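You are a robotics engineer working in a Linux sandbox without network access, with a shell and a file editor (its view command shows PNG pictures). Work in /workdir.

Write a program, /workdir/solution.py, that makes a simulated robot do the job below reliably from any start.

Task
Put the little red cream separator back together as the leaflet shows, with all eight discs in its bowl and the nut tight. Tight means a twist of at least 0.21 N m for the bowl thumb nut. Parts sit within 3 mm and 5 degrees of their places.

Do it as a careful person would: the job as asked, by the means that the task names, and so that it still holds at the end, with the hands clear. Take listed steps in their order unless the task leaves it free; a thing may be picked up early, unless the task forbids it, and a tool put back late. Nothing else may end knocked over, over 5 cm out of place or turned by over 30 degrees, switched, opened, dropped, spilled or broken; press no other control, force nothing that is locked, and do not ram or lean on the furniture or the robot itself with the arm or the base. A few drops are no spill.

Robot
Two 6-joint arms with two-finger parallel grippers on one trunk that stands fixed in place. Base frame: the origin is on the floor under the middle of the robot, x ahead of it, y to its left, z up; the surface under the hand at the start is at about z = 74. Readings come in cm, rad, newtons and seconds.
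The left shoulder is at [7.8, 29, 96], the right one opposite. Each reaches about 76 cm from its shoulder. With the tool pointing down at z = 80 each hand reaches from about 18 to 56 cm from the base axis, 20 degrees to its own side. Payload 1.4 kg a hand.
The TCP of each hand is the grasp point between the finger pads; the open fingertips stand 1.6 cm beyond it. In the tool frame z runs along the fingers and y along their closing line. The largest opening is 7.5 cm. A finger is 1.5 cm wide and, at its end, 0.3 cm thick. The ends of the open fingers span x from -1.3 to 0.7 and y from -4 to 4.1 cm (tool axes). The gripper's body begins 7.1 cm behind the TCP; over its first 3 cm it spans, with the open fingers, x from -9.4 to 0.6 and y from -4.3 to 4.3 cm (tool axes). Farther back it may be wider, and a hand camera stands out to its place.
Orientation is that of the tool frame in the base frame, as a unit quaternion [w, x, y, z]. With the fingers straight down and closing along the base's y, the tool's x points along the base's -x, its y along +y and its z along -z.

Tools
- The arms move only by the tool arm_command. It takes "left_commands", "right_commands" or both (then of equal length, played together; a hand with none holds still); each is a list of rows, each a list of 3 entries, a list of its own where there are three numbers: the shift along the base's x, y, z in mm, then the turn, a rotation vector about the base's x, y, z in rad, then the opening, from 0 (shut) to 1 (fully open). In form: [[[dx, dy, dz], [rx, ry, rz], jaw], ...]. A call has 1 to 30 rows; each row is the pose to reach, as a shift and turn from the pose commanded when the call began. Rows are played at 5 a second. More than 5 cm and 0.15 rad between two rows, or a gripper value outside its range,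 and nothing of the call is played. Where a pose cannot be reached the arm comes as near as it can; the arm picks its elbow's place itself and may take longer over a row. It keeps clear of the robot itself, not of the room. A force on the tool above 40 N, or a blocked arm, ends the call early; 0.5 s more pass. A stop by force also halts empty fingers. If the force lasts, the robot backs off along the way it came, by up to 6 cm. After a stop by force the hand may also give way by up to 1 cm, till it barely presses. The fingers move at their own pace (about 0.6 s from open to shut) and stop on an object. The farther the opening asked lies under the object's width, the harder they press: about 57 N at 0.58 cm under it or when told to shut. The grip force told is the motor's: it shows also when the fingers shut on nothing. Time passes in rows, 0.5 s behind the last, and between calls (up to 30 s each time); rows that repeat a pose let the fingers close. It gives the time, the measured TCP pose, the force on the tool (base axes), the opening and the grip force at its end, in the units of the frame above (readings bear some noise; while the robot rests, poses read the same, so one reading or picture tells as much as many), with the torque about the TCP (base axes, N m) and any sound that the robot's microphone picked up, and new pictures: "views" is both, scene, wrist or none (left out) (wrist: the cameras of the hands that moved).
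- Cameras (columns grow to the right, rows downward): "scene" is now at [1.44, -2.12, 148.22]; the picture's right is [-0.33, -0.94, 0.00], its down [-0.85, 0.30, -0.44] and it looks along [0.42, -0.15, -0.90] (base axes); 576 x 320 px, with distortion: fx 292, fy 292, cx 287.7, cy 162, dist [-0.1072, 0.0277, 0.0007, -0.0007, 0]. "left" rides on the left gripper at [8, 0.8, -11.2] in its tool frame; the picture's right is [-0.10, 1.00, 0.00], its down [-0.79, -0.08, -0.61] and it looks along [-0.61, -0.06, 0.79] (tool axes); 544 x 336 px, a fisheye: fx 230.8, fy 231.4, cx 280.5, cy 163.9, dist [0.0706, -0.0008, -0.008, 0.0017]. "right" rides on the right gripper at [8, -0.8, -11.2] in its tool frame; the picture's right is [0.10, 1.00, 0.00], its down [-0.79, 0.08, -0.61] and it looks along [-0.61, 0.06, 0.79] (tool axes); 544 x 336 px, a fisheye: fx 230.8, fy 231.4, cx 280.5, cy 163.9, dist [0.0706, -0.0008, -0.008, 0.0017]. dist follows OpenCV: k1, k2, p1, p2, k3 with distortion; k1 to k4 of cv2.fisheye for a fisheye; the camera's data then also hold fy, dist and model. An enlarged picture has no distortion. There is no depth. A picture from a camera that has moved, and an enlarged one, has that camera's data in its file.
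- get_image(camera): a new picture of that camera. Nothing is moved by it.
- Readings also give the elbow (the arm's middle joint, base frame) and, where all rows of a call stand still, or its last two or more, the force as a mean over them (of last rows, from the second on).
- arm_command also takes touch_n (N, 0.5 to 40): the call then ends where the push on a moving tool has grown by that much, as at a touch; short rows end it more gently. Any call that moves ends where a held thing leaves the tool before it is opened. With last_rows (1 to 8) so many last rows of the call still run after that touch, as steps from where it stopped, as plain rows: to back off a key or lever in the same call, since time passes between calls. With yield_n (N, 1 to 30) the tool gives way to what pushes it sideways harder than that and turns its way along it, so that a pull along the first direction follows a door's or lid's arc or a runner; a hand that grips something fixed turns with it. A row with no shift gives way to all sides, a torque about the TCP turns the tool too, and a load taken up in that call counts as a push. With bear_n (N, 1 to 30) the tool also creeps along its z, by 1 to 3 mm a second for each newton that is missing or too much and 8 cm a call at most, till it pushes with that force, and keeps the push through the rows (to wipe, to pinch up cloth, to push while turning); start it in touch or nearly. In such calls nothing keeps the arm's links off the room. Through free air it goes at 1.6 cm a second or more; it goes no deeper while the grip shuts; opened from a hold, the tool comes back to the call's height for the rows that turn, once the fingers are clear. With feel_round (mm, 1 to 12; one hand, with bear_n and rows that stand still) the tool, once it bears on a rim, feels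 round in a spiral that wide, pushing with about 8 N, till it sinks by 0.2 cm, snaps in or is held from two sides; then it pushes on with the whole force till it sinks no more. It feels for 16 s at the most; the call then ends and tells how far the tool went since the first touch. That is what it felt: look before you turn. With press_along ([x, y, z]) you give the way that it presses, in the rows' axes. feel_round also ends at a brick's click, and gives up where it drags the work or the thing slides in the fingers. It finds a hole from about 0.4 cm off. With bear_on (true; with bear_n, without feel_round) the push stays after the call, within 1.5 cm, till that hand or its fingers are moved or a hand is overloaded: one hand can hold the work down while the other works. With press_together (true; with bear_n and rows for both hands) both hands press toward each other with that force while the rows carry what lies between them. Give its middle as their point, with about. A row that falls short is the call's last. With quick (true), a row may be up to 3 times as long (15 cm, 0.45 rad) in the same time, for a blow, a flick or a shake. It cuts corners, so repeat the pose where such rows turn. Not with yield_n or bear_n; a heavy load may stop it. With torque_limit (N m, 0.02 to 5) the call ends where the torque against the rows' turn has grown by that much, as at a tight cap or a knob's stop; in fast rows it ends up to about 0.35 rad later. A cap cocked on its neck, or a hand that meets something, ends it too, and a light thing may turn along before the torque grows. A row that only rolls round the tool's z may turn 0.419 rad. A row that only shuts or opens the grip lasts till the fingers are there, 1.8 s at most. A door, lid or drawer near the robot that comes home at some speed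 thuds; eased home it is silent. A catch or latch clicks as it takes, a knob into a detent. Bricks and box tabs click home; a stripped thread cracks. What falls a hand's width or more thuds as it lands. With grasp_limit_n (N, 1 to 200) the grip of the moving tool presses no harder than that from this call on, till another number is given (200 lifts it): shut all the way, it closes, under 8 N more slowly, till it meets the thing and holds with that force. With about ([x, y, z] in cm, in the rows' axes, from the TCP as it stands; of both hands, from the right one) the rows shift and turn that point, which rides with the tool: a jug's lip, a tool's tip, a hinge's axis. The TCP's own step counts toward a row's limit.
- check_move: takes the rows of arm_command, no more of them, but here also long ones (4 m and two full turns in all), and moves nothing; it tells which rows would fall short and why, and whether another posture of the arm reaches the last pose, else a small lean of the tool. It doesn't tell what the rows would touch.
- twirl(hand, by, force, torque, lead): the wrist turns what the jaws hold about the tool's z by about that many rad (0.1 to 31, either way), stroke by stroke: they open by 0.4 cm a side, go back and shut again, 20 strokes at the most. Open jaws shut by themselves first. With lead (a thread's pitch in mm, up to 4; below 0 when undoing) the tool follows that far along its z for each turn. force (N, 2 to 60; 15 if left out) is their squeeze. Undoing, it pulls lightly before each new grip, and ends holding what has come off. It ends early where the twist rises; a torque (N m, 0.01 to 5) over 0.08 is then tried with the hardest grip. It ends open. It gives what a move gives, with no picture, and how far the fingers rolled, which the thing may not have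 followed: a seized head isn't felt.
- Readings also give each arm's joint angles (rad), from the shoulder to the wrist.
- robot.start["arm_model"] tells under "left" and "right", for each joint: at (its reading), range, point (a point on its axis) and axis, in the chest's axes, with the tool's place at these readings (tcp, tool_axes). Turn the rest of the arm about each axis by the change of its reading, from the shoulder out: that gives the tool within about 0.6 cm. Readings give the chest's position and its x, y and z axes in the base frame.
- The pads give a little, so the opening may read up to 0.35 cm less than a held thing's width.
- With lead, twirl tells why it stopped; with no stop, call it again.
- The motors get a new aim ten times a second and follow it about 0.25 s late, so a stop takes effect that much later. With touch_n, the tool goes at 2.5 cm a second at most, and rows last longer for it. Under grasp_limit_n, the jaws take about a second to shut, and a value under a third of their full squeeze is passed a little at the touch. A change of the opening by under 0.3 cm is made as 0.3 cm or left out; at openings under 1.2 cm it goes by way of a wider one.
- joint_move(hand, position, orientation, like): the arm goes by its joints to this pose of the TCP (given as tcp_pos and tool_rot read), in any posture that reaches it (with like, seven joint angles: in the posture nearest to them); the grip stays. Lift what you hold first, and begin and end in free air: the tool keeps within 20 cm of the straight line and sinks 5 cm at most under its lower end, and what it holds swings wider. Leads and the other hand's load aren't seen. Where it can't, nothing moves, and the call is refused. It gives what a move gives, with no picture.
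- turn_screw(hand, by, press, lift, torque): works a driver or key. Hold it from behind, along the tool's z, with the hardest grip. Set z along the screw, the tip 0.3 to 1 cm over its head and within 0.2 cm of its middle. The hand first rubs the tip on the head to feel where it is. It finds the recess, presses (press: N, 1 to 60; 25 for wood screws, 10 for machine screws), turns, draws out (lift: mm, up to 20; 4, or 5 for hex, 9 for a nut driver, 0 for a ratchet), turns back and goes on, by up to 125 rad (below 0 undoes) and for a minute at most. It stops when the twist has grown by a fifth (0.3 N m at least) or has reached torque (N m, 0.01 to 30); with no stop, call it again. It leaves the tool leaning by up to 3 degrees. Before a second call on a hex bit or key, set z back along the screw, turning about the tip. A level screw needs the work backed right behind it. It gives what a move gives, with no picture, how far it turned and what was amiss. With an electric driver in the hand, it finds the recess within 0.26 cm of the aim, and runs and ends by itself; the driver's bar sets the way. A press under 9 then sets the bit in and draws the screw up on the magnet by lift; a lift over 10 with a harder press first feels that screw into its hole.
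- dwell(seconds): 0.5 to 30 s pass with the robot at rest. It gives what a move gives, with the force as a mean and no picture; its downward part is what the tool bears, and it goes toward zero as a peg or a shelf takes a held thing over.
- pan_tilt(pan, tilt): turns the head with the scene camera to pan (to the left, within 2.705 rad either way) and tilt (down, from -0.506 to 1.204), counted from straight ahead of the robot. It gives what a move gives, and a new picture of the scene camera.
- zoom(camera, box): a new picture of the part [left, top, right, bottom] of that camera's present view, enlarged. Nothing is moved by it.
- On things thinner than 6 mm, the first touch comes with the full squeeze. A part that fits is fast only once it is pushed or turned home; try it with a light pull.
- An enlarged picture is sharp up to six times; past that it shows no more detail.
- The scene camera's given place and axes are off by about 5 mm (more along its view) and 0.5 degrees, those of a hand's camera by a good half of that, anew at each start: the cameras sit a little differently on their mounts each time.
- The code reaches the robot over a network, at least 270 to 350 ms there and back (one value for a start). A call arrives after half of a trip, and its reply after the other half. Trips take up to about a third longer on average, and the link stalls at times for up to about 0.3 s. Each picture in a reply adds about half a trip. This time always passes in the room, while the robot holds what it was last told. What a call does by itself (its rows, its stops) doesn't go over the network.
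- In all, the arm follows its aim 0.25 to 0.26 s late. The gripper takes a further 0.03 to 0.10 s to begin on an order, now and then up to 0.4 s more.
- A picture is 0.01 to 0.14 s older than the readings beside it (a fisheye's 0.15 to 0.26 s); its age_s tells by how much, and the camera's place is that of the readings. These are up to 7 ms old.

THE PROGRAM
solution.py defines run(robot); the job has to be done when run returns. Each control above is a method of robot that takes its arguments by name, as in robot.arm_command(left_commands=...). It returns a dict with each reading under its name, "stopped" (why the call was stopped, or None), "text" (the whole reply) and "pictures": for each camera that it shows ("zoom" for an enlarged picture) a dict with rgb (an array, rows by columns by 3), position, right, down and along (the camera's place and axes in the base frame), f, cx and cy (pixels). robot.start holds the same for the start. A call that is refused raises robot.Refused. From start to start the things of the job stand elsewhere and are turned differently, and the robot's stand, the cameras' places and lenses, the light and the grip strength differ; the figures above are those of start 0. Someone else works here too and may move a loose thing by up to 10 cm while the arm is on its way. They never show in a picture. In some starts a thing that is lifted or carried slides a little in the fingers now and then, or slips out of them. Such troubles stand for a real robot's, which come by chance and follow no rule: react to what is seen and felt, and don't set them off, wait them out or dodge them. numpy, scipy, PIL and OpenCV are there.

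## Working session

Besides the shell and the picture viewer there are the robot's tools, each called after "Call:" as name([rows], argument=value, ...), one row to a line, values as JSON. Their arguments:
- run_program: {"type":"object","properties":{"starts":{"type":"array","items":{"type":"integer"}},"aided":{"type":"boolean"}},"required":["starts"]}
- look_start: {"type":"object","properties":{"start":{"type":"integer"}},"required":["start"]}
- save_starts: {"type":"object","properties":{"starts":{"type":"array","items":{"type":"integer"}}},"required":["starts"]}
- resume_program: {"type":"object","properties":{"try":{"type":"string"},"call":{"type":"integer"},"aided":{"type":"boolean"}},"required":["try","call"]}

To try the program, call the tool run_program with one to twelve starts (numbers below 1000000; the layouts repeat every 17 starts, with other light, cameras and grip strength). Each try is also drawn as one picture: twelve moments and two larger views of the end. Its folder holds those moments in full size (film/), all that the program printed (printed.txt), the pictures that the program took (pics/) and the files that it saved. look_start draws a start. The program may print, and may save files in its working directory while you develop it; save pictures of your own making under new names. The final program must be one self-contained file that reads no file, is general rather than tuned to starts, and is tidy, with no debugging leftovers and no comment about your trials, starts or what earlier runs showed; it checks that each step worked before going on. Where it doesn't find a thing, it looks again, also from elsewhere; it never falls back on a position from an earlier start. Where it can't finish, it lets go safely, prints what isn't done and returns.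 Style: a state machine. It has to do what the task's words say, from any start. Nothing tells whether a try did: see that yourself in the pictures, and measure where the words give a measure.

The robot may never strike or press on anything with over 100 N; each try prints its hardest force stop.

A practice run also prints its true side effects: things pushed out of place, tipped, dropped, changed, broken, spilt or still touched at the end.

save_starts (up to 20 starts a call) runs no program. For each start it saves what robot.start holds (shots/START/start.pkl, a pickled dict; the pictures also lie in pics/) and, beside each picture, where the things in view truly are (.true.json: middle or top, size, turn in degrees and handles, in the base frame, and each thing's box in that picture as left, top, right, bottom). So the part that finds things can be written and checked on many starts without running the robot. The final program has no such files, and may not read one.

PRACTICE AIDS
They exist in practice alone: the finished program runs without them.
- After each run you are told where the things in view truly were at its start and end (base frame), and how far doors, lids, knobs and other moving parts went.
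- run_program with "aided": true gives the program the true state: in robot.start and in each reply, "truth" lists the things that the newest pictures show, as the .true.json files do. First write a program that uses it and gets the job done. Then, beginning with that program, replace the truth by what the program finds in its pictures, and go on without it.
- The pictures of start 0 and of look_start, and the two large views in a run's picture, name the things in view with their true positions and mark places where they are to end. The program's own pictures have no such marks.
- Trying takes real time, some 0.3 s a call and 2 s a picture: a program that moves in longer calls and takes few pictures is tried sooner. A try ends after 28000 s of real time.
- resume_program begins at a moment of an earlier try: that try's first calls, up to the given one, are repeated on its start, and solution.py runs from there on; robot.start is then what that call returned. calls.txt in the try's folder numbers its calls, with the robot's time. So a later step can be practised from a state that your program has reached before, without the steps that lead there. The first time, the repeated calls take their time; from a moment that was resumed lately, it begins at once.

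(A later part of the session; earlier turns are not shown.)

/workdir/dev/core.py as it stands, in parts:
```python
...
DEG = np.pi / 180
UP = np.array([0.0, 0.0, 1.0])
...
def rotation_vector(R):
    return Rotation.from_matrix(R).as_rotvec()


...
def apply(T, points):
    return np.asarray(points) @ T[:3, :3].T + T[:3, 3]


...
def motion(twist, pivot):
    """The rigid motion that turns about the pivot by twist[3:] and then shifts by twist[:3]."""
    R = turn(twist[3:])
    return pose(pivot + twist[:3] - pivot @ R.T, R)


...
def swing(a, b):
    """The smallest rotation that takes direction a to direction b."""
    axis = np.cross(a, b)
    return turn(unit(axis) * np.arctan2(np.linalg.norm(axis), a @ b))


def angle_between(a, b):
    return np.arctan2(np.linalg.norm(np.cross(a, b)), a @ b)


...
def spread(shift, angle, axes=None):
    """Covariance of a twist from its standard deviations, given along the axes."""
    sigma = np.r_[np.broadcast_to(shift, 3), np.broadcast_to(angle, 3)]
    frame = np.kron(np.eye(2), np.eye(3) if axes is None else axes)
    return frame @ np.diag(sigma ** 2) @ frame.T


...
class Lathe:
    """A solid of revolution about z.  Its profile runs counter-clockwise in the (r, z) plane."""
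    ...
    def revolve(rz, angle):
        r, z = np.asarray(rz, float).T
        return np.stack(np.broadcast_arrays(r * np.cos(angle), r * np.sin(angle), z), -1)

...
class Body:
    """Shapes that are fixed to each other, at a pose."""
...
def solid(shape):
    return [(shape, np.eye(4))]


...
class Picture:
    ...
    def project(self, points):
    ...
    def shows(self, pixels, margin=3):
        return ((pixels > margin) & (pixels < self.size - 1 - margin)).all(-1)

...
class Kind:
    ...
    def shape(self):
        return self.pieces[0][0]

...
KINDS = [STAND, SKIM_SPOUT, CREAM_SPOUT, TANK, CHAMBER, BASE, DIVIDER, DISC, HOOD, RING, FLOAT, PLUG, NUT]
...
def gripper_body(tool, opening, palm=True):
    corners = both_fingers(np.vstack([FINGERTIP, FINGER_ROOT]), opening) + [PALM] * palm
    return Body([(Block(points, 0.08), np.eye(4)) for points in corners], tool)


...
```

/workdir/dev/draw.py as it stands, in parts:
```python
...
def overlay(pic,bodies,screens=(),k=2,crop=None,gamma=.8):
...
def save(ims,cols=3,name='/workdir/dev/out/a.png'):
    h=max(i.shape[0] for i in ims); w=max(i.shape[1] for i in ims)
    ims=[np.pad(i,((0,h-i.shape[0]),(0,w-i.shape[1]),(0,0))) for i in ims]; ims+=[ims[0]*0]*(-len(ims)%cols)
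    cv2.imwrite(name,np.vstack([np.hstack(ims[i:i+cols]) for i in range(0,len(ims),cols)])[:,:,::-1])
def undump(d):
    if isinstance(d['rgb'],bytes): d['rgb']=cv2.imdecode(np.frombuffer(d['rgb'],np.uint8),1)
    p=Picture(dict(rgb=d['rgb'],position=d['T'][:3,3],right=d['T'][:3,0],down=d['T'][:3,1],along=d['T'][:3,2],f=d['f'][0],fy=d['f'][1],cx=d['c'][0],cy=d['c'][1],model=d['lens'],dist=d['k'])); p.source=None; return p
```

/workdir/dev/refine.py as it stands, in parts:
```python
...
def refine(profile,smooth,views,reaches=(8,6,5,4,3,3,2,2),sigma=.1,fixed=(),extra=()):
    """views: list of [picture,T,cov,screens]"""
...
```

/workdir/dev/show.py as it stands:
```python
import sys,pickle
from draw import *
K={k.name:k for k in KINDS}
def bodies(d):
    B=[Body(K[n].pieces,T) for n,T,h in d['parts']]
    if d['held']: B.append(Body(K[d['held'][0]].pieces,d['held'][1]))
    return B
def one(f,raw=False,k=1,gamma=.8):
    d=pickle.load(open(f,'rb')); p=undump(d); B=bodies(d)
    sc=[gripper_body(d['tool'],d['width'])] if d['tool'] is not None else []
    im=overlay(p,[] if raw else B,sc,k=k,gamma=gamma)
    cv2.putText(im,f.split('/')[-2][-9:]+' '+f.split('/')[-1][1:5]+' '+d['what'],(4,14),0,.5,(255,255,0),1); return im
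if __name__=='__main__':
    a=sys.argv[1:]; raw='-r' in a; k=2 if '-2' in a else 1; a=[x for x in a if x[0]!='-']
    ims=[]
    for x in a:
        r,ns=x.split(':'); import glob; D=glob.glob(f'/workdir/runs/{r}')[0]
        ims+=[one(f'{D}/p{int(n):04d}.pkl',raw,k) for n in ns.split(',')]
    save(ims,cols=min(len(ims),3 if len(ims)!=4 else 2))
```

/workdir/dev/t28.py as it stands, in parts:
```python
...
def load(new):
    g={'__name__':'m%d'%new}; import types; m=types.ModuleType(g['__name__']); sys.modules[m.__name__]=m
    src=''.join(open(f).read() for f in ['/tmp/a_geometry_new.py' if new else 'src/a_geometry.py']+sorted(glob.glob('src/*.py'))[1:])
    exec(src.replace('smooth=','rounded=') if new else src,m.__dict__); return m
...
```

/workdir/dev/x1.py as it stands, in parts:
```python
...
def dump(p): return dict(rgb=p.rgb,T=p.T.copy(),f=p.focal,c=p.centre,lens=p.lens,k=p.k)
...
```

View /workdir/dev/out/a.png

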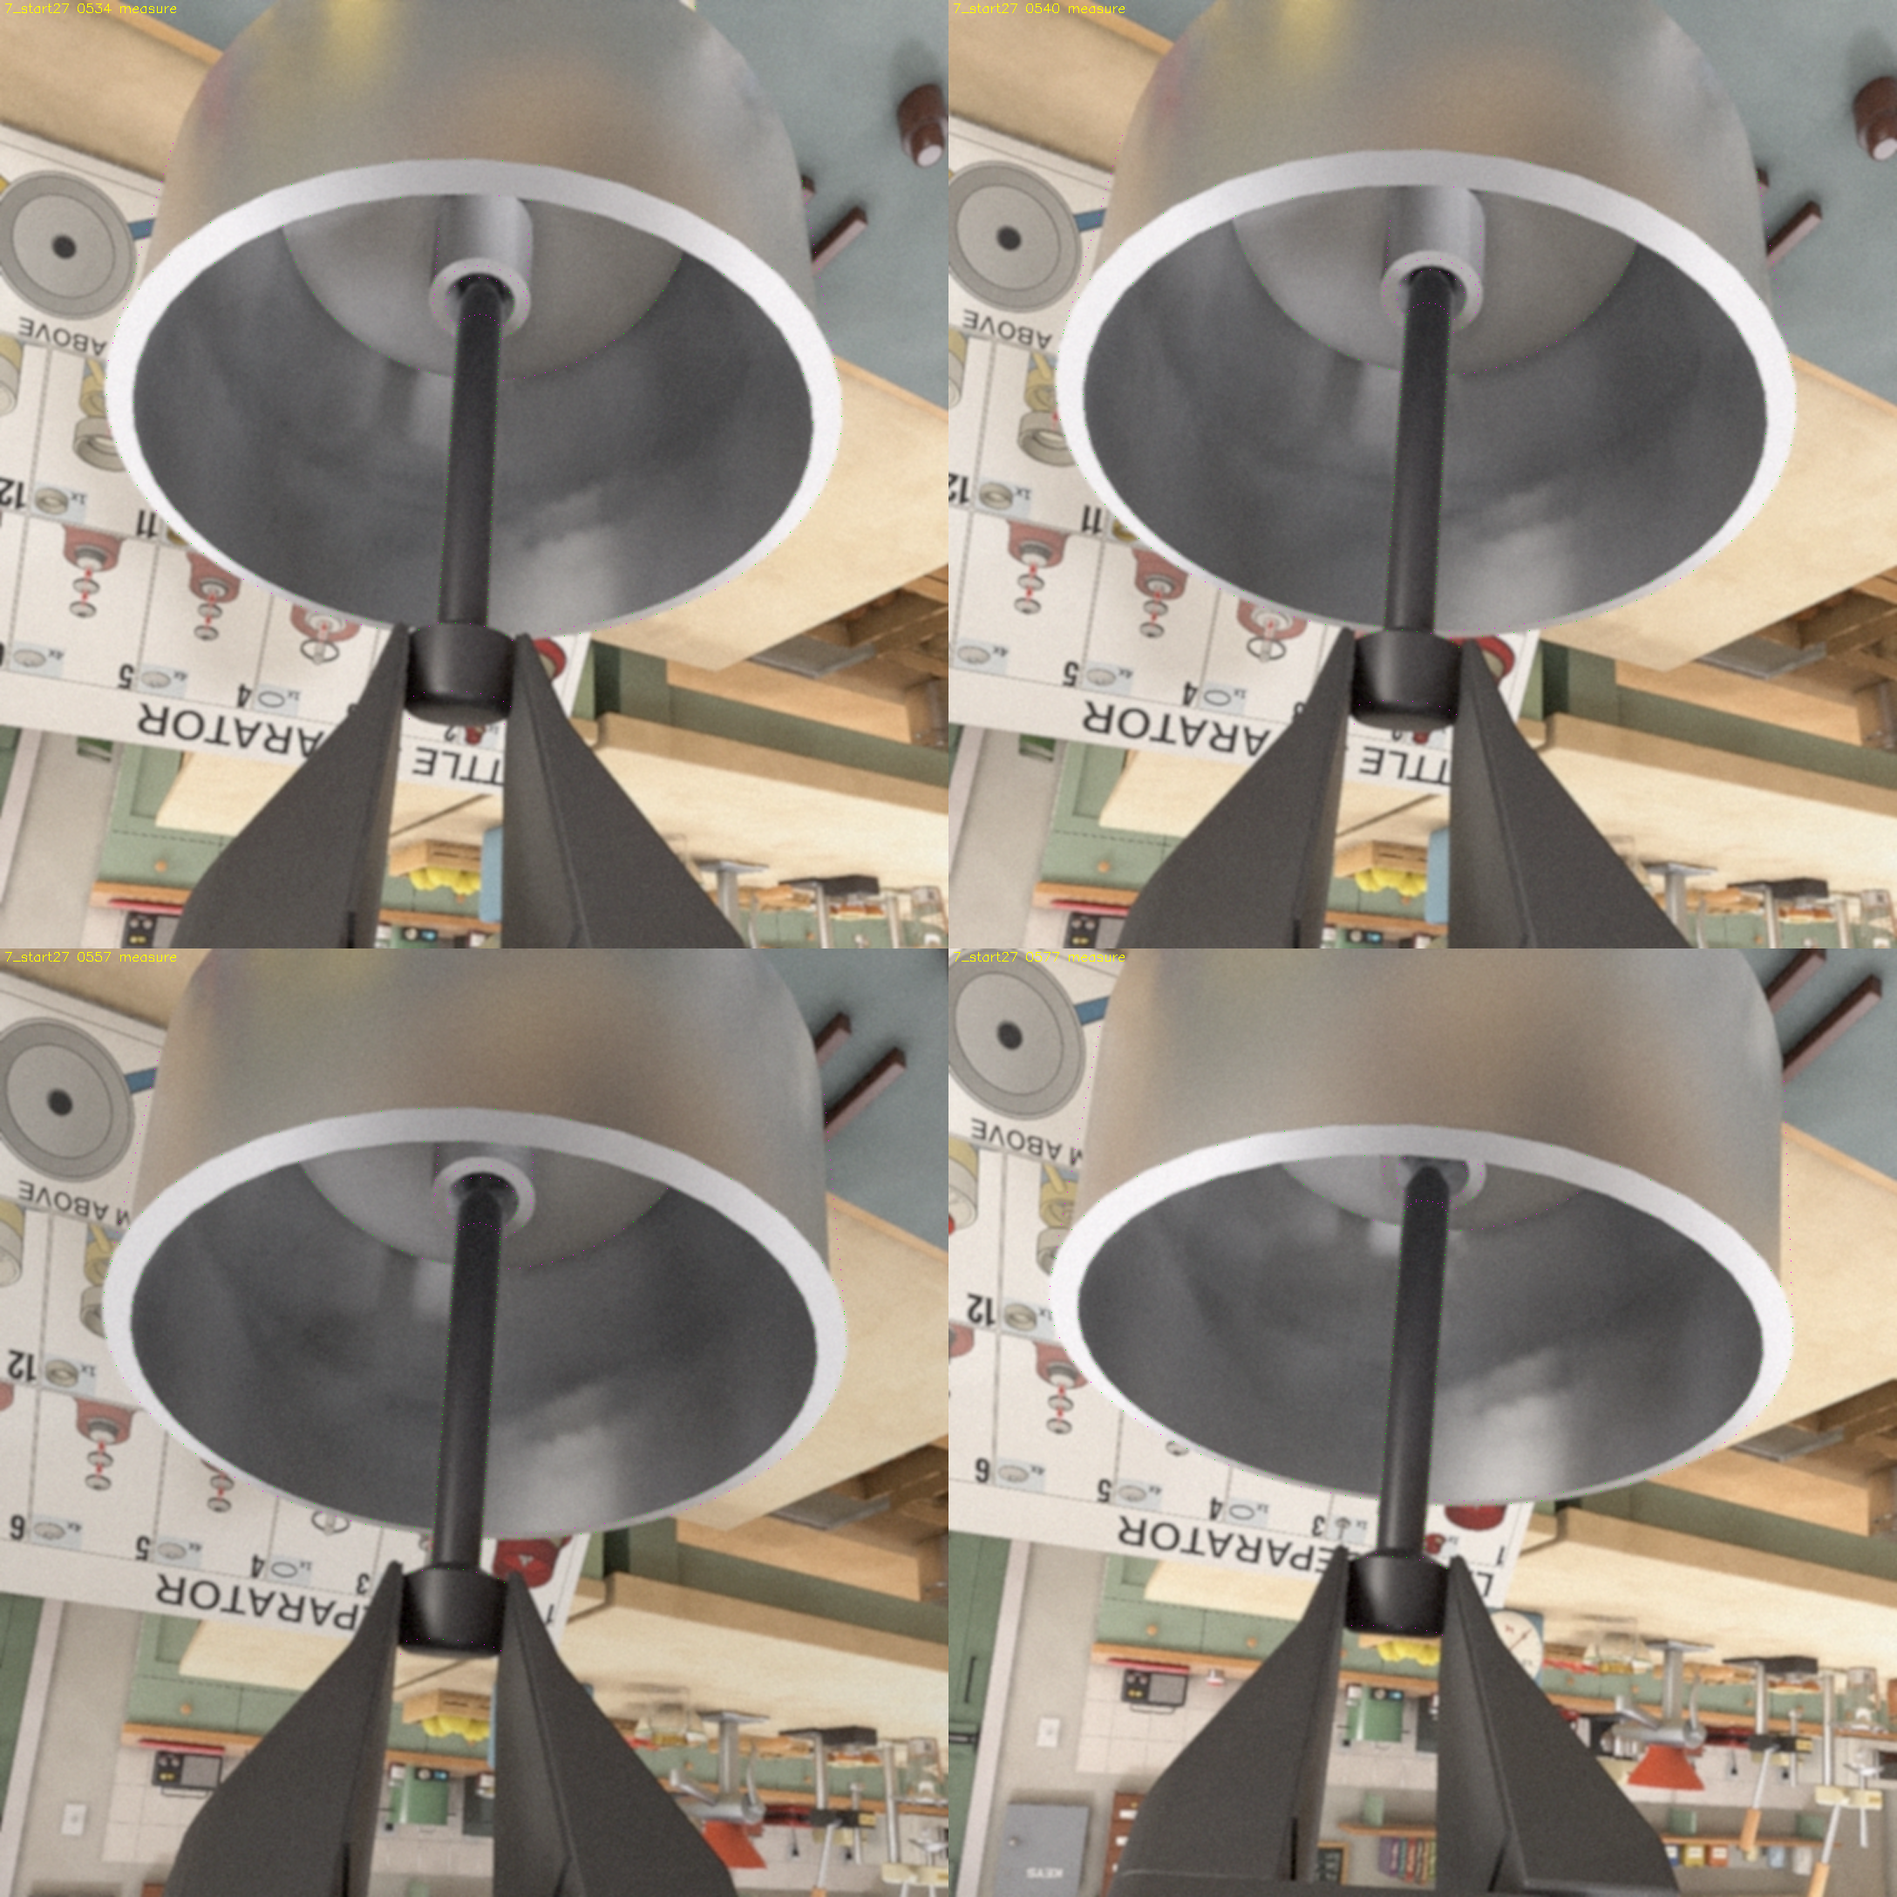

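```bash
cd /workdir/dev; cat draw.py; cat > t32.py <<'E'
import sys,pickle
from draw import *
from show import bodies
ims=[]
for r,n in (('027_start27',526),('027_start27',534),('027_start23',495),('027_start23',499),('027_start25',None)):
    if n is None: continue
    d=pickle.load(open(f'/workdir/runs/{r}/p{n:04d}.pkl','rb')); p=undump(d); T=d['held'][1]
    c=p.project(T[:3,3]); k=4
    im=cv2.resize((255*(p.rgb/255.)**.55).astype(np.uint8),None,fx=k,fy=k,interpolation=cv2.INTER_CUBIC)
    for z in (0,-.5,-1,-1.5,1):
        for x in p.project(apply(T,Lathe.revolve((.49 if z>=0 else 0,z),np.arange(12)*30*DEG))): cv2.circle(im,tuple(((x+.5)*k).astype(int)),1,(0,255,0),-1)
    x,y=(c*k).astype(int); im=np.pad(im,((200,200),(200,200),(0,0)))
    ims.append(im[y+200-200:y+200+160,x+200-150:x+200+150])
save(ims,cols=4)
E
python3 t32.py; grep -h "step 18" -A14 ../runs/02[45]_*/log.txt ../runs/027_start25/log.txt | grep -E "step|descend|verify|setback" | cut -c1-150
```

```text
from core import *
def overlay(pic,bodies,screens=(),k=2,crop=None,gamma=.8):
    im=cv2.resize((255*(pic.rgb/255.)**gamma).astype(np.uint8),None,fx=k,fy=k,interpolation=cv2.INTER_CUBIC)
    P,T=visible_outline(pic,list(bodies),list(screens))
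    if len(P):
        u,n=pic.trace(P,T); off,s=pic.edges(u,n,2)
        for (x,y),o,w in zip((u+.5)*k-.5,off,s):
            im[int(round(y)):int(round(y))+1+(k>2),int(round(x)):int(round(x))+1+(k>2)]=(0,255,0) if w*np.exp(-.5*(o/.9)**2)>.4 else (255,0,255)
    if crop is not None:
        c=(pic.project(crop[0])*k).astype(int); h=crop[1]//2; im=np.pad(im,((h,h),(h,h),(0,0)))[c[1]:c[1]+2*h,c[0]:c[0]+2*h]
    return im
def save(ims,cols=3,name='/workdir/dev/out/a.png'):
    h=max(i.shape[0] for i in ims); w=max(i.shape[1] for i in ims)
    ims=[np.pad(i,((0,h-i.shape[0]),(0,w-i.shape[1]),(0,0))) for i in ims]; ims+=[ims[0]*0]*(-len(ims)%cols)
    cv2.imwrite(name,np.vstack([np.hstack(ims[i:i+cols]) for i in range(0,len(ims),cols)])[:,:,::-1])
def undump(d):
    if isinstance(d['rgb'],bytes): d['rgb']=cv2.imdecode(np.frombuffer(d['rgb'],np.uint8),1)
    p=Picture(dict(rgb=d['rgb'],position=d['T'][:3,3],right=d['T'][:3,0],down=d['T'][:3,1],along=d['T'][:3,2],f=d['f'][0],fy=d['f'][1],cx=d['c'][0],cy=d['c'][1],model=d['lens'],dist=d['k'])); p.source=None; return p
== step 18 thumb nut left cost 2.8 tilt 25 at [39.67 28.05 74.9 ]
  [68 175s] descend [0.01 0.04 0.  ] [-0.2  0.   0.3] F[ 0. -0.  1.] g0
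  [75 191s] descend -0.50 [ 0.04  0.05 -0.01] [-0.2 -0.3  0. ] F[ 5. -5.  4.] g21
  [78 195s] verify fit(0.66/87 [-0.02  0.05  0.02] [-0.3 -0.3  0. ]) [-0.01  0.03  0.01] [-0.3 -0.3  0. ] base[41.  -9.9 86.2] t0 y-111.0 hood[41.  -9
== step 18 thumb nut left cost 3.1 tilt 25 at [52.25 34.82 74.9 ]
  [68 164s] descend [0.17 0.07 0.03] [ 0.1 -0.1 -0. ] F[ 3. -0. -3.] g0
  [78 182s] descend -0.50 [-0.06  0.05 -0.07] [ 0.1 -0.2  0. ] F[ 6. -5.  5.] g24
  [81 186s] verify fit(0.65/83 [-0.05  0.02 -0.04] [-0.3 -0.6  0. ]) [-0.03  0.   -0.05] [-0.2 -0.6  0. ] base[50.  -0.6 86.2] t0 y-110.0 hood[50.2 -0
== step 18 plug right cost 0.5 tilt 45 at [ 60.27 -37.46  75.4 ]
  [113 255s] descend [ 0.03 -0.06  0.02] [-0.2  0.1 -0.2] F[-0. -0.  2.] g0
  [123 280s] descend 1.30 [0.12 0.07 1.43] [ 0.   0.2 -0. ] F[3. 1. 2.] g26
  [124 282s] descend -0.50 [0.17 0.05 0.35] [ 0.2 -0.6  0. ] F[1. 0. 4.] g26
  [127 289s] verify fit(0.67/85 [0.21 0.09 0.1 ] [-0.9  1.9  0. ]) [0.06 0.02 0.09] [-0.8  1.9 -0. ]
== step 18 plug right cost 0.4 tilt 45 at [ 56.15 -31.7   75.4 ]
  [96 225s] descend [ 0.   -0.15 -0.1 ] [-0.1  0.2 -0.1] F[1. 1. 0.] g0
  [105 248s] descend 1.30 [0.19 0.1  1.6 ] [ 0.2 -0.3 -0. ] F[-1. -1. -1.] g28
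  [106 249s] descend -0.50 [0.26 0.1  0.31] [ 0.3 -0.7 -0. ] F[3. 2. 4.] g28
  [109 255s] verify fit(0.73/79 [0.21 0.15 0.19] [-1.5  1.8  0. ]) [0.05 0.03 0.18] [-1.4  1.8  0. ]
== step 18 plug right cost 0.1 tilt 40 at [ 55.67 -43.24  75.4 ]
  [106 239s] descend [ 0.08 -0.    0.09] [-0.  -0.1 -0.1] F[1. 0. 2.] g0
  [109 248s] setback can't be reached
  [111 250s] setback can't be reached
== step 18 thumb nut right cost 1.1 tilt 15 at [40.28 10.6  74.9 ]
  [69 183s] descend [-0.04 -0.02 -0.04] [-0.1  0.   0. ] F[-6. -8.  2.] g0
  [77 198s] descend -0.50 [0.1  0.02 0.07] [ 0.2 -0.1  0. ] F[2. 1. 4.] g23
  [80 202s] verify fit(0.73/94 [-0.06 -0.04  0.01] [ 0.1 -0.8  0. ]) [-0.03 -0.04 -0.01] [ 0.1 -0.8 -0. ] base[ 41.  -20.   86.2] t0 y-100.0 hood[ 40.
== step 18 plug right cost 0.1 tilt 40 at [ 50.96 -37.57  75.4 ]
  [538 1416s] descend [ 0.02 -0.03  0.01] [-0.2 -0.   0.2] F[-4.  0.  1.] g0
  [547 1442s] descend 1.30 [0.05 0.03 1.36] [ 0.  -0.2 -0. ] F[1. 1. 1.] g27
  [548 1444s] descend -0.50 [0.13 0.05 0.31] [ 0.4 -1.3 -0. ] F[-1. -1.  4.] g27
```

View /workdir/dev/out/a.png

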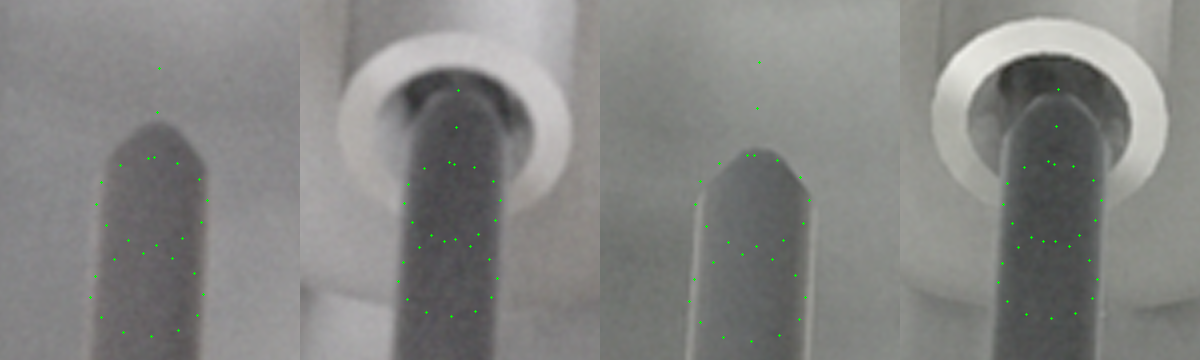

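```bash
cd /workdir/dev; cat > t33.py <<'E'
import pickle
for r in ('027_start23','027_start25','027_start27'):
    s,rec=pickle.load(open(f'/workdir/runs/{r}/rec.pkl','rb'))
    seen=set()
    for n,name,a,rep in rec:
        t=rep.get('truth') or []
        if isinstance(t,dict): t=sum([v if isinstance(v,list) else [v] for v in t.values()],[])
        for x in t:
            if isinstance(x,dict) and x.get('name') in('tank stopper','milk tank','bowl thumb nut','float'):
                key=(x['name'],tuple(x.get('centre',())))
                if key not in seen and (x['name']=='tank stopper' or n>rec[-1][0]-4): seen.add(key); print(r,n,{k:v for k,v in x.items() if k!='box'})
E
python3 t33.py | cut -c1-330 | head -30
```

```text
027_start23 525 {'name': 'float', 'centre': [46.0, -19.8, 93.3], 'size': [5.5, 5.5, 2.5], 'yaw': -99.0, 'tilt': 0, 'foot_top_z': [92.1, 94.6]}
027_start23 525 {'name': 'milk tank', 'centre': [46.1, -19.8, 99.1], 'size': [14.1, 14.1, 8.7], 'yaw': 125.0, 'tilt': 0, 'foot_top_z': [94.8, 103.5]}
027_start27 595 {'name': 'float', 'centre': [41.3, -15.0, 93.3], 'size': [5.5, 5.5, 2.5], 'yaw': -61.0, 'tilt': 0, 'foot_top_z': [92.1, 94.6]}
```

```bash
cd /workdir/dev; grep -h -o "tank stopper [^;]*" ../runs/*/log.txt | sort | uniq -c | head; grep -rl "tank stopper" ../runs/*/ ../shots --include=*.json --include=*.txt | head; cat > t34.py <<'E'
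# plug profile from held pictures: fit with the tip left out, then scan tip parameters
import sys,pickle,glob
from draw import *
from scipy.optimize import minimize
D=[]
for f in glob.glob('/workdir/runs/02[457]_*/p*.pkl'):
    n=int(f[-8:-4]); r=f.split('/')[-2]
    if r.startswith('027') and (n<480 or r[-2:] not in('23','25','27')): continue
    d=pickle.load(open(f,'rb'))
    if d['held'] and d['held'][0]=='plug' and d['what']=='measure': D.append((r,n,d))
D.sort(key=lambda x:x[:2]); first={}
for r,n,d in D: first.setdefault(r,(n,d))
print(len(D),{r:v[0] for r,v in first.items()})
ims=[]
for r,(n,d) in first.items():
    p=undump(d); T=d['held'][1]; print(r,n,'axis',(T[:3,2]).round(3),'tool tilt',angle_between(d['tool'][:3,2],-UP)/DEG)
    # upright assumption: turn about the knob
    piv=apply(T,(0,0,8.75)); T=motion(np.r_[0,0,0,rotation_vector(swing(T[:3,2],UP))],piv)@T
    c=p.project(T[:3,3]); k=4
    im=cv2.resize((255*(p.rgb/255.)**.55).astype(np.uint8),None,fx=k,fy=k,interpolation=cv2.INTER_CUBIC)
    for z in (0,-.5,.5,1):
        for x in p.project(apply(T,Lathe.revolve((.49 if z>0 else 0,z),np.arange(12)*30*DEG))): cv2.circle(im,tuple(((x+.5)*k).astype(int)),1,(0,255,0),-1)
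    x,y=(c*k).astype(int); im=np.pad(im,((200,200),(200,200),(0,0)))
    ims.append(im[y+200-120:y+200+200,x+200-110:x+200+110])
save(ims,cols=7)
E
python3 t34.py
```

```text
      3 tank stopper [56.0, -32.5, 79.8] t0 y-90.0
      3 tank stopper [61.0, -37.5, 79.8] t0 y-90.0
../runs/027_start21/log.txt
../runs/027_start31/log.txt
31 {'024_start14': 117, '024_start4': 101, '024_start6': 114, '027_start23': 495, '027_start25': 542, '027_start27': 526}
024_start14 117 axis [-0.067 -0.018  0.998] tool tilt 44.778642186748314
024_start4 101 axis [-0.037 -0.028  0.999] tool tilt 45.18768893848524
024_start6 114 axis [-0.073 -0.021  0.997] tool tilt 39.918030365313044
027_start23 495 axis [-0.052  0.008  0.999] tool tilt 39.9812317446735
027_start25 542 axis [-0.066 -0.015  0.998] tool tilt 39.92825573344059
027_start27 526 axis [-0.076 -0.017  0.997] tool tilt 39.82154751102285
```

View /workdir/dev/out/a.png

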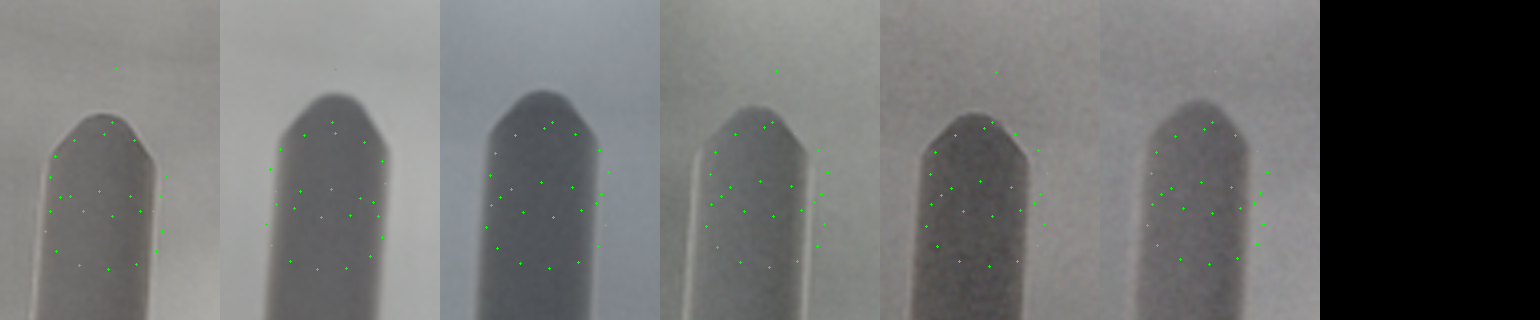

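```bash
cd /workdir/dev; sed -i "s/('027_start23','027_start25','027_start27')/('027_start21','027_start31')/" t33.py; python3 t33.py | cut -c1-330 | head; cat refine.py; grep -h -o "tank stopper[^;]*" ../runs/02[3457]*/*.txt | sort | uniq -c
```

```text
027_start21 306 {'name': 'float', 'centre': [56.0, -23.0, 76.1], 'size': [5.5, 5.5, 2.5], 'yaw': -90.0, 'tilt': 0, 'foot_top_z': [74.9, 77.4]}
027_start21 306 {'name': 'milk tank', 'centre': [50.5, -46.5, 79.2], 'size': [14.1, 14.1, 8.7], 'yaw': -90.0, 'tilt': 0, 'foot_top_z': [74.9, 83.6]}
027_start21 306 {'name': 'tank stopper', 'centre': [56.0, -32.5, 79.8], 'size': [2.2, 2.2, 9.8], 'yaw': -90.0, 'tilt': 0, 'foot_top_z': [74.9, 84.7]}
027_start21 306 {'name': 'bowl thumb nut', 'centre': [16.1, 0.3, 6.0], 'size': [3.1, 3.1, 1.2], 'yaw': 95.0, 'tilt': 90, 'foot_top_z': [4.0, 8.1]}
027_start31 373 {'name': 'float', 'centre': [64.0, -30.7, 76.1], 'size': [5.5, 5.5, 2.5], 'yaw': -96.0, 'tilt': 0, 'foot_top_z': [74.9, 77.4]}
027_start31 373 {'name': 'milk tank', 'centre': [54.9, -61.4, 79.1], 'size': [14.1, 14.1, 8.7], 'yaw': -113.0, 'tilt': 10, 'foot_top_z': [73.1, 85.0]}
027_start31 373 {'name': 'tank stopper', 'centre': [61.0, -37.5, 79.8], 'size': [2.2, 2.2, 9.8], 'yaw': -90.0, 'tilt': 0, 'foot_top_z': [74.9, 84.7]}
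027_start31 373 {'name': 'bowl thumb nut', 'centre': [56.0, -33.1, 76.3], 'size': [3.1, 3.1, 1.2], 'yaw': -118.0, 'tilt': 90, 'foot_top_z': [74.3, 78.4]}
import sys,pickle; sys.path.insert(0,'dev')
from draw import *
np.set_printoptions(precision=2,suppress=True,linewidth=170)
def refine(profile,smooth,views,reaches=(8,6,5,4,3,3,2,2),sigma=.1,fixed=(),extra=()):
    """views: list of [picture,T,cov,screens]"""
    V=np.array(profile,float); V0=V.copy(); n=len(V); tw=[np.zeros(6) for _ in views]
    for L in reaches:
        sh=Lathe(V,smooth); H=np.eye(2*n)/sigma**2; b=-(V-V0).ravel()/sigma**2; back=[]; sup=np.zeros(n); tot=np.zeros(n)+1e-6; S=[]
        for i in range(n):
            if V0[i,0]==0: H[2*i,2*i]+=1e8
        for i,c in fixed: H[2*i+c,2*i+c]+=1e8
        for (pic,T,cov,scr),t in zip(views,tw):
            piv=apply(T,sh.middle); Tn=motion(t,piv)@T; P,Tg=visible_outline(pic,[Body(solid(sh),Tn)],list(scr)+[Body([e],Tn) for e in extra])
            if len(P)<20: back.append(None); continue
            u,nn=pic.trace(P,Tg); off,w=pic.edges(u,nn,L); agree=w*np.exp(-.5*(off/.9)**2); S.append(agree.mean()); w=w/(1+(off/max(.8,L/2.5))**2)**2/(1+len(P)/100)
            Jp=np.einsum('ni,nij->nj',nn,pixel_rates(pic,P,piv+t[:3])); Q=apply(inverse(Tn),P); rz=np.c_[np.hypot(Q[:,0],Q[:,1]),Q[:,2]]
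            s=np.clip(((rz[:,None]-sh.start)*sh.along).sum(2),0,sh.length); d=np.linalg.norm(rz[:,None]-sh.start-s[...,None]*sh.along,axis=2); i0=d.argmin(1); k=np.arange(len(P)); f=s[k,i0]/sh.length[i0]; i1=(i0+1)%n
            gr=(Jp[:,:3]*(unit(Q*[1,1,0])@Tn[:3,:3].T)).sum(1); gz=Jp[:,:3]@Tn[:3,2]; J=np.zeros((len(P),2*n))
            J[k,2*i0]+=gr*(1-f);J[k,2*i0+1]+=gz*(1-f);J[k,2*i1]+=gr*f;J[k,2*i1+1]+=gz*f
            vi=np.where(f<.01,i0,np.where(f>.99,i1,-1)); np.add.at(sup,vi[vi>=0],agree[vi>=0]); np.add.at(tot,vi[vi>=0],1)
            pr=np.linalg.inv(cov); A=np.linalg.inv((Jp.T*w)@Jp+pr); B=(Jp.T*w)@J; c=Jp.T@(w*off)-pr@t
            H+=(J.T*w)@J-B.T@A@B; b+=J.T@(w*off)-B.T@A@c; back.append((A,B,c))
        dv=np.linalg.solve(H,b); V=V+dv.reshape(-1,2); V[V0[:,0]==0,0]=0
        for j,x in enumerate(back):
            if x: tw[j]=tw[j]+x[0]@(x[2]-x[1]@dv)
    print(' '.join(f'({r:.2f},{z:.2f}|{s/t:.1f}/{t:.0f})' for (r,z),s,t in zip(V,sup,tot))); print('  support',np.array(S))
    return V,[motion(t,apply(v[1],sh.middle))@v[1] for v,t in zip(views,tw)]
      3 tank stopper [56.0, -32.5, 79.8] t0 y-90.0
      3 tank stopper [61.0, -37.5, 79.8] t0 y-90.0
```

```bash
cd /workdir/dev; cat > t35.py <<'E'
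import pickle,glob
from core import *
S={}
for f in glob.glob('/workdir/runs/027_*/rec.pkl'):
    s,rec=pickle.load(open(f,'rb'))
    for rep in [s]+[r[3] for r in rec]:
        t=rep.get('truth') or []
        if isinstance(t,dict): t=sum([v if isinstance(v,list) else [v] for v in t.values()],[])
        for x in t:
            if isinstance(x,dict) and 'size' in x and x.get('tilt')==0: S.setdefault(x['name'].rstrip(' 0123456789'),set()).add(tuple(x['size']))
for k,v in S.items(): print(k,sorted(v)[:4])
for k in KINDS: print(k.name,round(2*k.shape.radius,2),k.shape.height)
E
python3 t35.py
```

```text
separator stand [(13.6, 13.6, 9.0)]
bowl base [(6.2, 6.2, 9.8)]
bowl ring [(5.9, 5.9, 0.4)]
cone disc [(4.9, 4.9, 1.2)]
dividing disc [(4.9, 4.9, 2.2)]
skim milk spout [(16.5, 10.4, 5.2)]
cream spout [(16.5, 10.4, 4.2)]
float chamber [(10.4, 10.4, 4.3)]
bowl hood [(5.9, 5.9, 6.0)]
float [(5.5, 5.5, 2.5)]
tank stopper [(2.2, 2.2, 9.8)]
milk tank [(14.1, 14.1, 8.7)]
stand 13.56 9.0
skim milk spout 10.4 5.2
cream spout 10.4 4.2
tank 14.32 8.55
float chamber 10.4 4.3
bowl base 6.2 9.77
dividing disc 4.84 2.2
cone disc 4.84 1.2
bowl hood 5.9 6.0
bowl ring 5.88 0.35
float 5.52 2.28
plug 2.14 9.6
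thumb nut 3.08 1.2
```

```bash
cd /workdir/dev; cat > t36.py <<'E'
import sys,pickle,glob
from refine import *
K={k.name:k for k in KINDS}
def collect(name):
    out=[]
    for f in sorted(glob.glob('/workdir/runs/02[457]_*/p*.pkl')):
        r=f.split('/')[-2]
        if r[-2:] not in('23','25','27','14','t4','t6'): continue
        d=pickle.load(open(f,'rb'))
        if d['tool'] is None: continue
        held=d['held'] and d['held'][0]==name
        T=d['held'][1] if held else next((T for n,T,h in d['parts'] if n==name),None)
        if T is None: continue
        p=undump(d); m=apply(T,K[name].shape.middle)
        if np.linalg.norm(m-p.eye)>30 or not p.shows(p.project(m),30) or (m-p.eye)@p.T[:3,2]<5: continue
        others=[Body(K[n].pieces,X) for n,X,h in d['parts'] if n!=name and np.linalg.norm(X[:3,3]-T[:3,3])<25]
        if d['held'] and not held: others.append(Body(K[d['held'][0]].pieces,d['held'][1]))
        out.append((r,f[-8:-4],d['what'],held,p,T,others+[gripper_body(d['tool'],d['width'])]))
    return out
if __name__=='__main__':
    for name in('tank','plug','float'):
        o=collect(name); pickle.dump([(a,b,c,h) for a,b,c,h,*_ in o],open(f'/tmp/{name}.pk','wb')); print(name,len(o),' '.join(f'{a[-2:]}:{int(b)}{c[0]}{"H"*int(bool(h))}' for a,b,c,h,*_ in o))
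E
time python3 t36.py
```

```text
tank 55 14:94a 14:102mH 14:104mH 14:109v 14:119m t4:75a t4:81mH t4:83mH t4:91v t4:103m t6:85a t6:93mH t6:95mH t6:101v t6:114m t6:116m t6:121m t6:125m 23:465a 23:471mH 23:473mH 23:479mH 23:485v 23:497m 23:499m 23:502m 23:506m 23:511m 23:516m 25:518a 25:524mH 25:526mH 25:528mH 25:534v 25:542m 25:544m 25:551v 27:503a 27:509mH 27:511mH 27:517v 27:526m 27:528m 27:534m 27:537m 27:540m 27:546m 27:551m 27:557m 27:563m 27:567m 27:572m 27:577m 27:580m 27:585m
plug 41 14:111a 14:117mH 14:119mH 14:127v t4:94a t4:101mH t4:103mH t6:104a t6:114mH t6:116mH t6:121mH t6:125mH t6:134v 23:488a 23:495mH 23:497mH 23:499mH 23:502mH 23:506mH 23:511mH 23:516mH 23:523v 25:536a 25:542mH 25:544mH 25:551v 27:520a 27:526mH 27:528mH 27:534mH 27:537mH 27:540mH 27:546mH 27:551mH 27:557mH 27:563mH 27:567mH 27:572mH 27:577mH 27:580mH 27:585mH
float 72 14:46a 14:77a 14:84mH 14:86mH 14:91v 14:102m 14:104m 14:109v 14:119m t4:30a t4:60a t4:66mH t4:68mH t4:73v t4:81m t4:83m t4:91v t6:31a t6:66a t6:74mH t6:76mH t6:83v t6:93m t6:95m t6:101v t6:116m t6:121m t6:125m 23:415a 23:444a 23:448a 23:454mH 23:456mH 23:463v 23:471m 23:473m 23:479m 23:485v 23:497m 23:499m 23:502m 23:506m 23:511m 23:516m 25:472a 25:503a 25:509mH 25:511mH 25:515v 25:524m 25:526m 25:528m 25:534v 25:544m 27:450a 27:486a 27:492mH 27:494mH 27:501v 27:509m 27:511m 27:517v 27:528m 27:534m 27:537m 27:540m 27:546m 27:551m 27:557m 27:563m 27:567m 27:572m
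real	0m23.627s
user	0m20.910s
sys	0m2.617s
```

```bash
cd /workdir/dev; cat > t37.py <<'E'
from t36 import *
o=[x for x in collect('tank') if not(x[0][-2:]=='27' and int(x[1])>535) and not(x[0][-2:]=='23' and int(x[1])>500)]
prof=[(0, 0), (4.5, 0), (4.5, 0.7), (5.2, 0.7), (6.9, 3.7), (7.05, 8.7), (6.6, 8.7), (6.5, 3.9), (4.9, 1.05),(1.1, 1.05), (1.1, 3.5), (0.8, 3.5), (0.55, 3.0), (0.55, 1.05), (0, 1.05)]
sm=(1, 2, 4, 7, 9, 12, 13)
views=[[p,T,spread(.3,.7*DEG),s] for _,_,_,_,p,T,s in o]
V,Ts=refine(prof,sm,views,sigma=.2,fixed=[(5,1),(6,1),(5,0),(0,1),(1,1)])
print([ (a[0][-2:],a[1],(T2[:3,3]-a[5][:3,3]).round(2).tolist()) for a,T2 in zip(o,Ts) if a[2] in('verify','approach')])
sh=Lathe(V,sm); pick=[i for i,a in enumerate(o) if (a[0][-2:],int(a[1])) in(('25',518),('25',526),('25',534),('25',544),('23',465),('23',495))]
save([overlay(o[i][4],[Body(solid(sh),Ts[i])],o[i][6],k=1) for i in pick])
E
time python3 t37.py
```

```text
(0.00,0.00|0.0/0) (4.50,0.00|0.0/0) (4.50,0.70|0.0/0) (5.03,0.64|0.8/325) (6.81,3.54|0.0/0) (7.05,8.70|0.7/3319) (6.59,8.70|0.8/3353) (6.50,3.90|0.0/0) (4.91,1.13|0.6/994) (1.19,1.05|0.0/0) (1.15,3.78|0.2/613) (0.81,3.42|0.7/514) (0.55,3.00|0.0/0) (0.55,1.05|0.0/0) (0.00,1.05|0.0/0)
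  support [0.62 0.57 0.55 0.7  0.69 0.64 0.53 0.56 0.63 0.62 0.62 0.58 0.58 0.69 0.73 0.7  0.69 0.68 0.62 0.58 0.57 0.57 0.66 0.65 0.68 0.69 0.56 0.55 0.57 0.65 0.72 0.69 0.76
 0.57 0.44 0.48 0.51 0.63 0.57 0.61]
[('14', '0094', [-0.13, 0.07, -0.05]), ('14', '0109', [-0.17, -0.14, -0.02]), ('t4', '0075', [-0.19, 0.14, 0.0]), ('t4', '0091', [-0.21, -0.05, -0.01]), ('t6', '0085', [-0.13, 0.19, -0.02]), ('t6', '0101', [-0.22, 0.02, -0.01]), ('23', '0465', [-0.13, 0.21, -0.0]), ('23', '0485', [-0.22, 0.02, -0.02]), ('25', '0518', [-0.25, 0.05, -0.0]), ('25', '0534', [-0.16, -0.16, -0.02]), ('25', '0551', [-0.18, -0.09, 0.06]), ('27', '0503', [-0.14, 0.04, -0.03]), ('27', '0517', [-0.1, -0.07, -0.05])]
real	0m16.010s
user	0m14.830s
sys	0m1.384s
```

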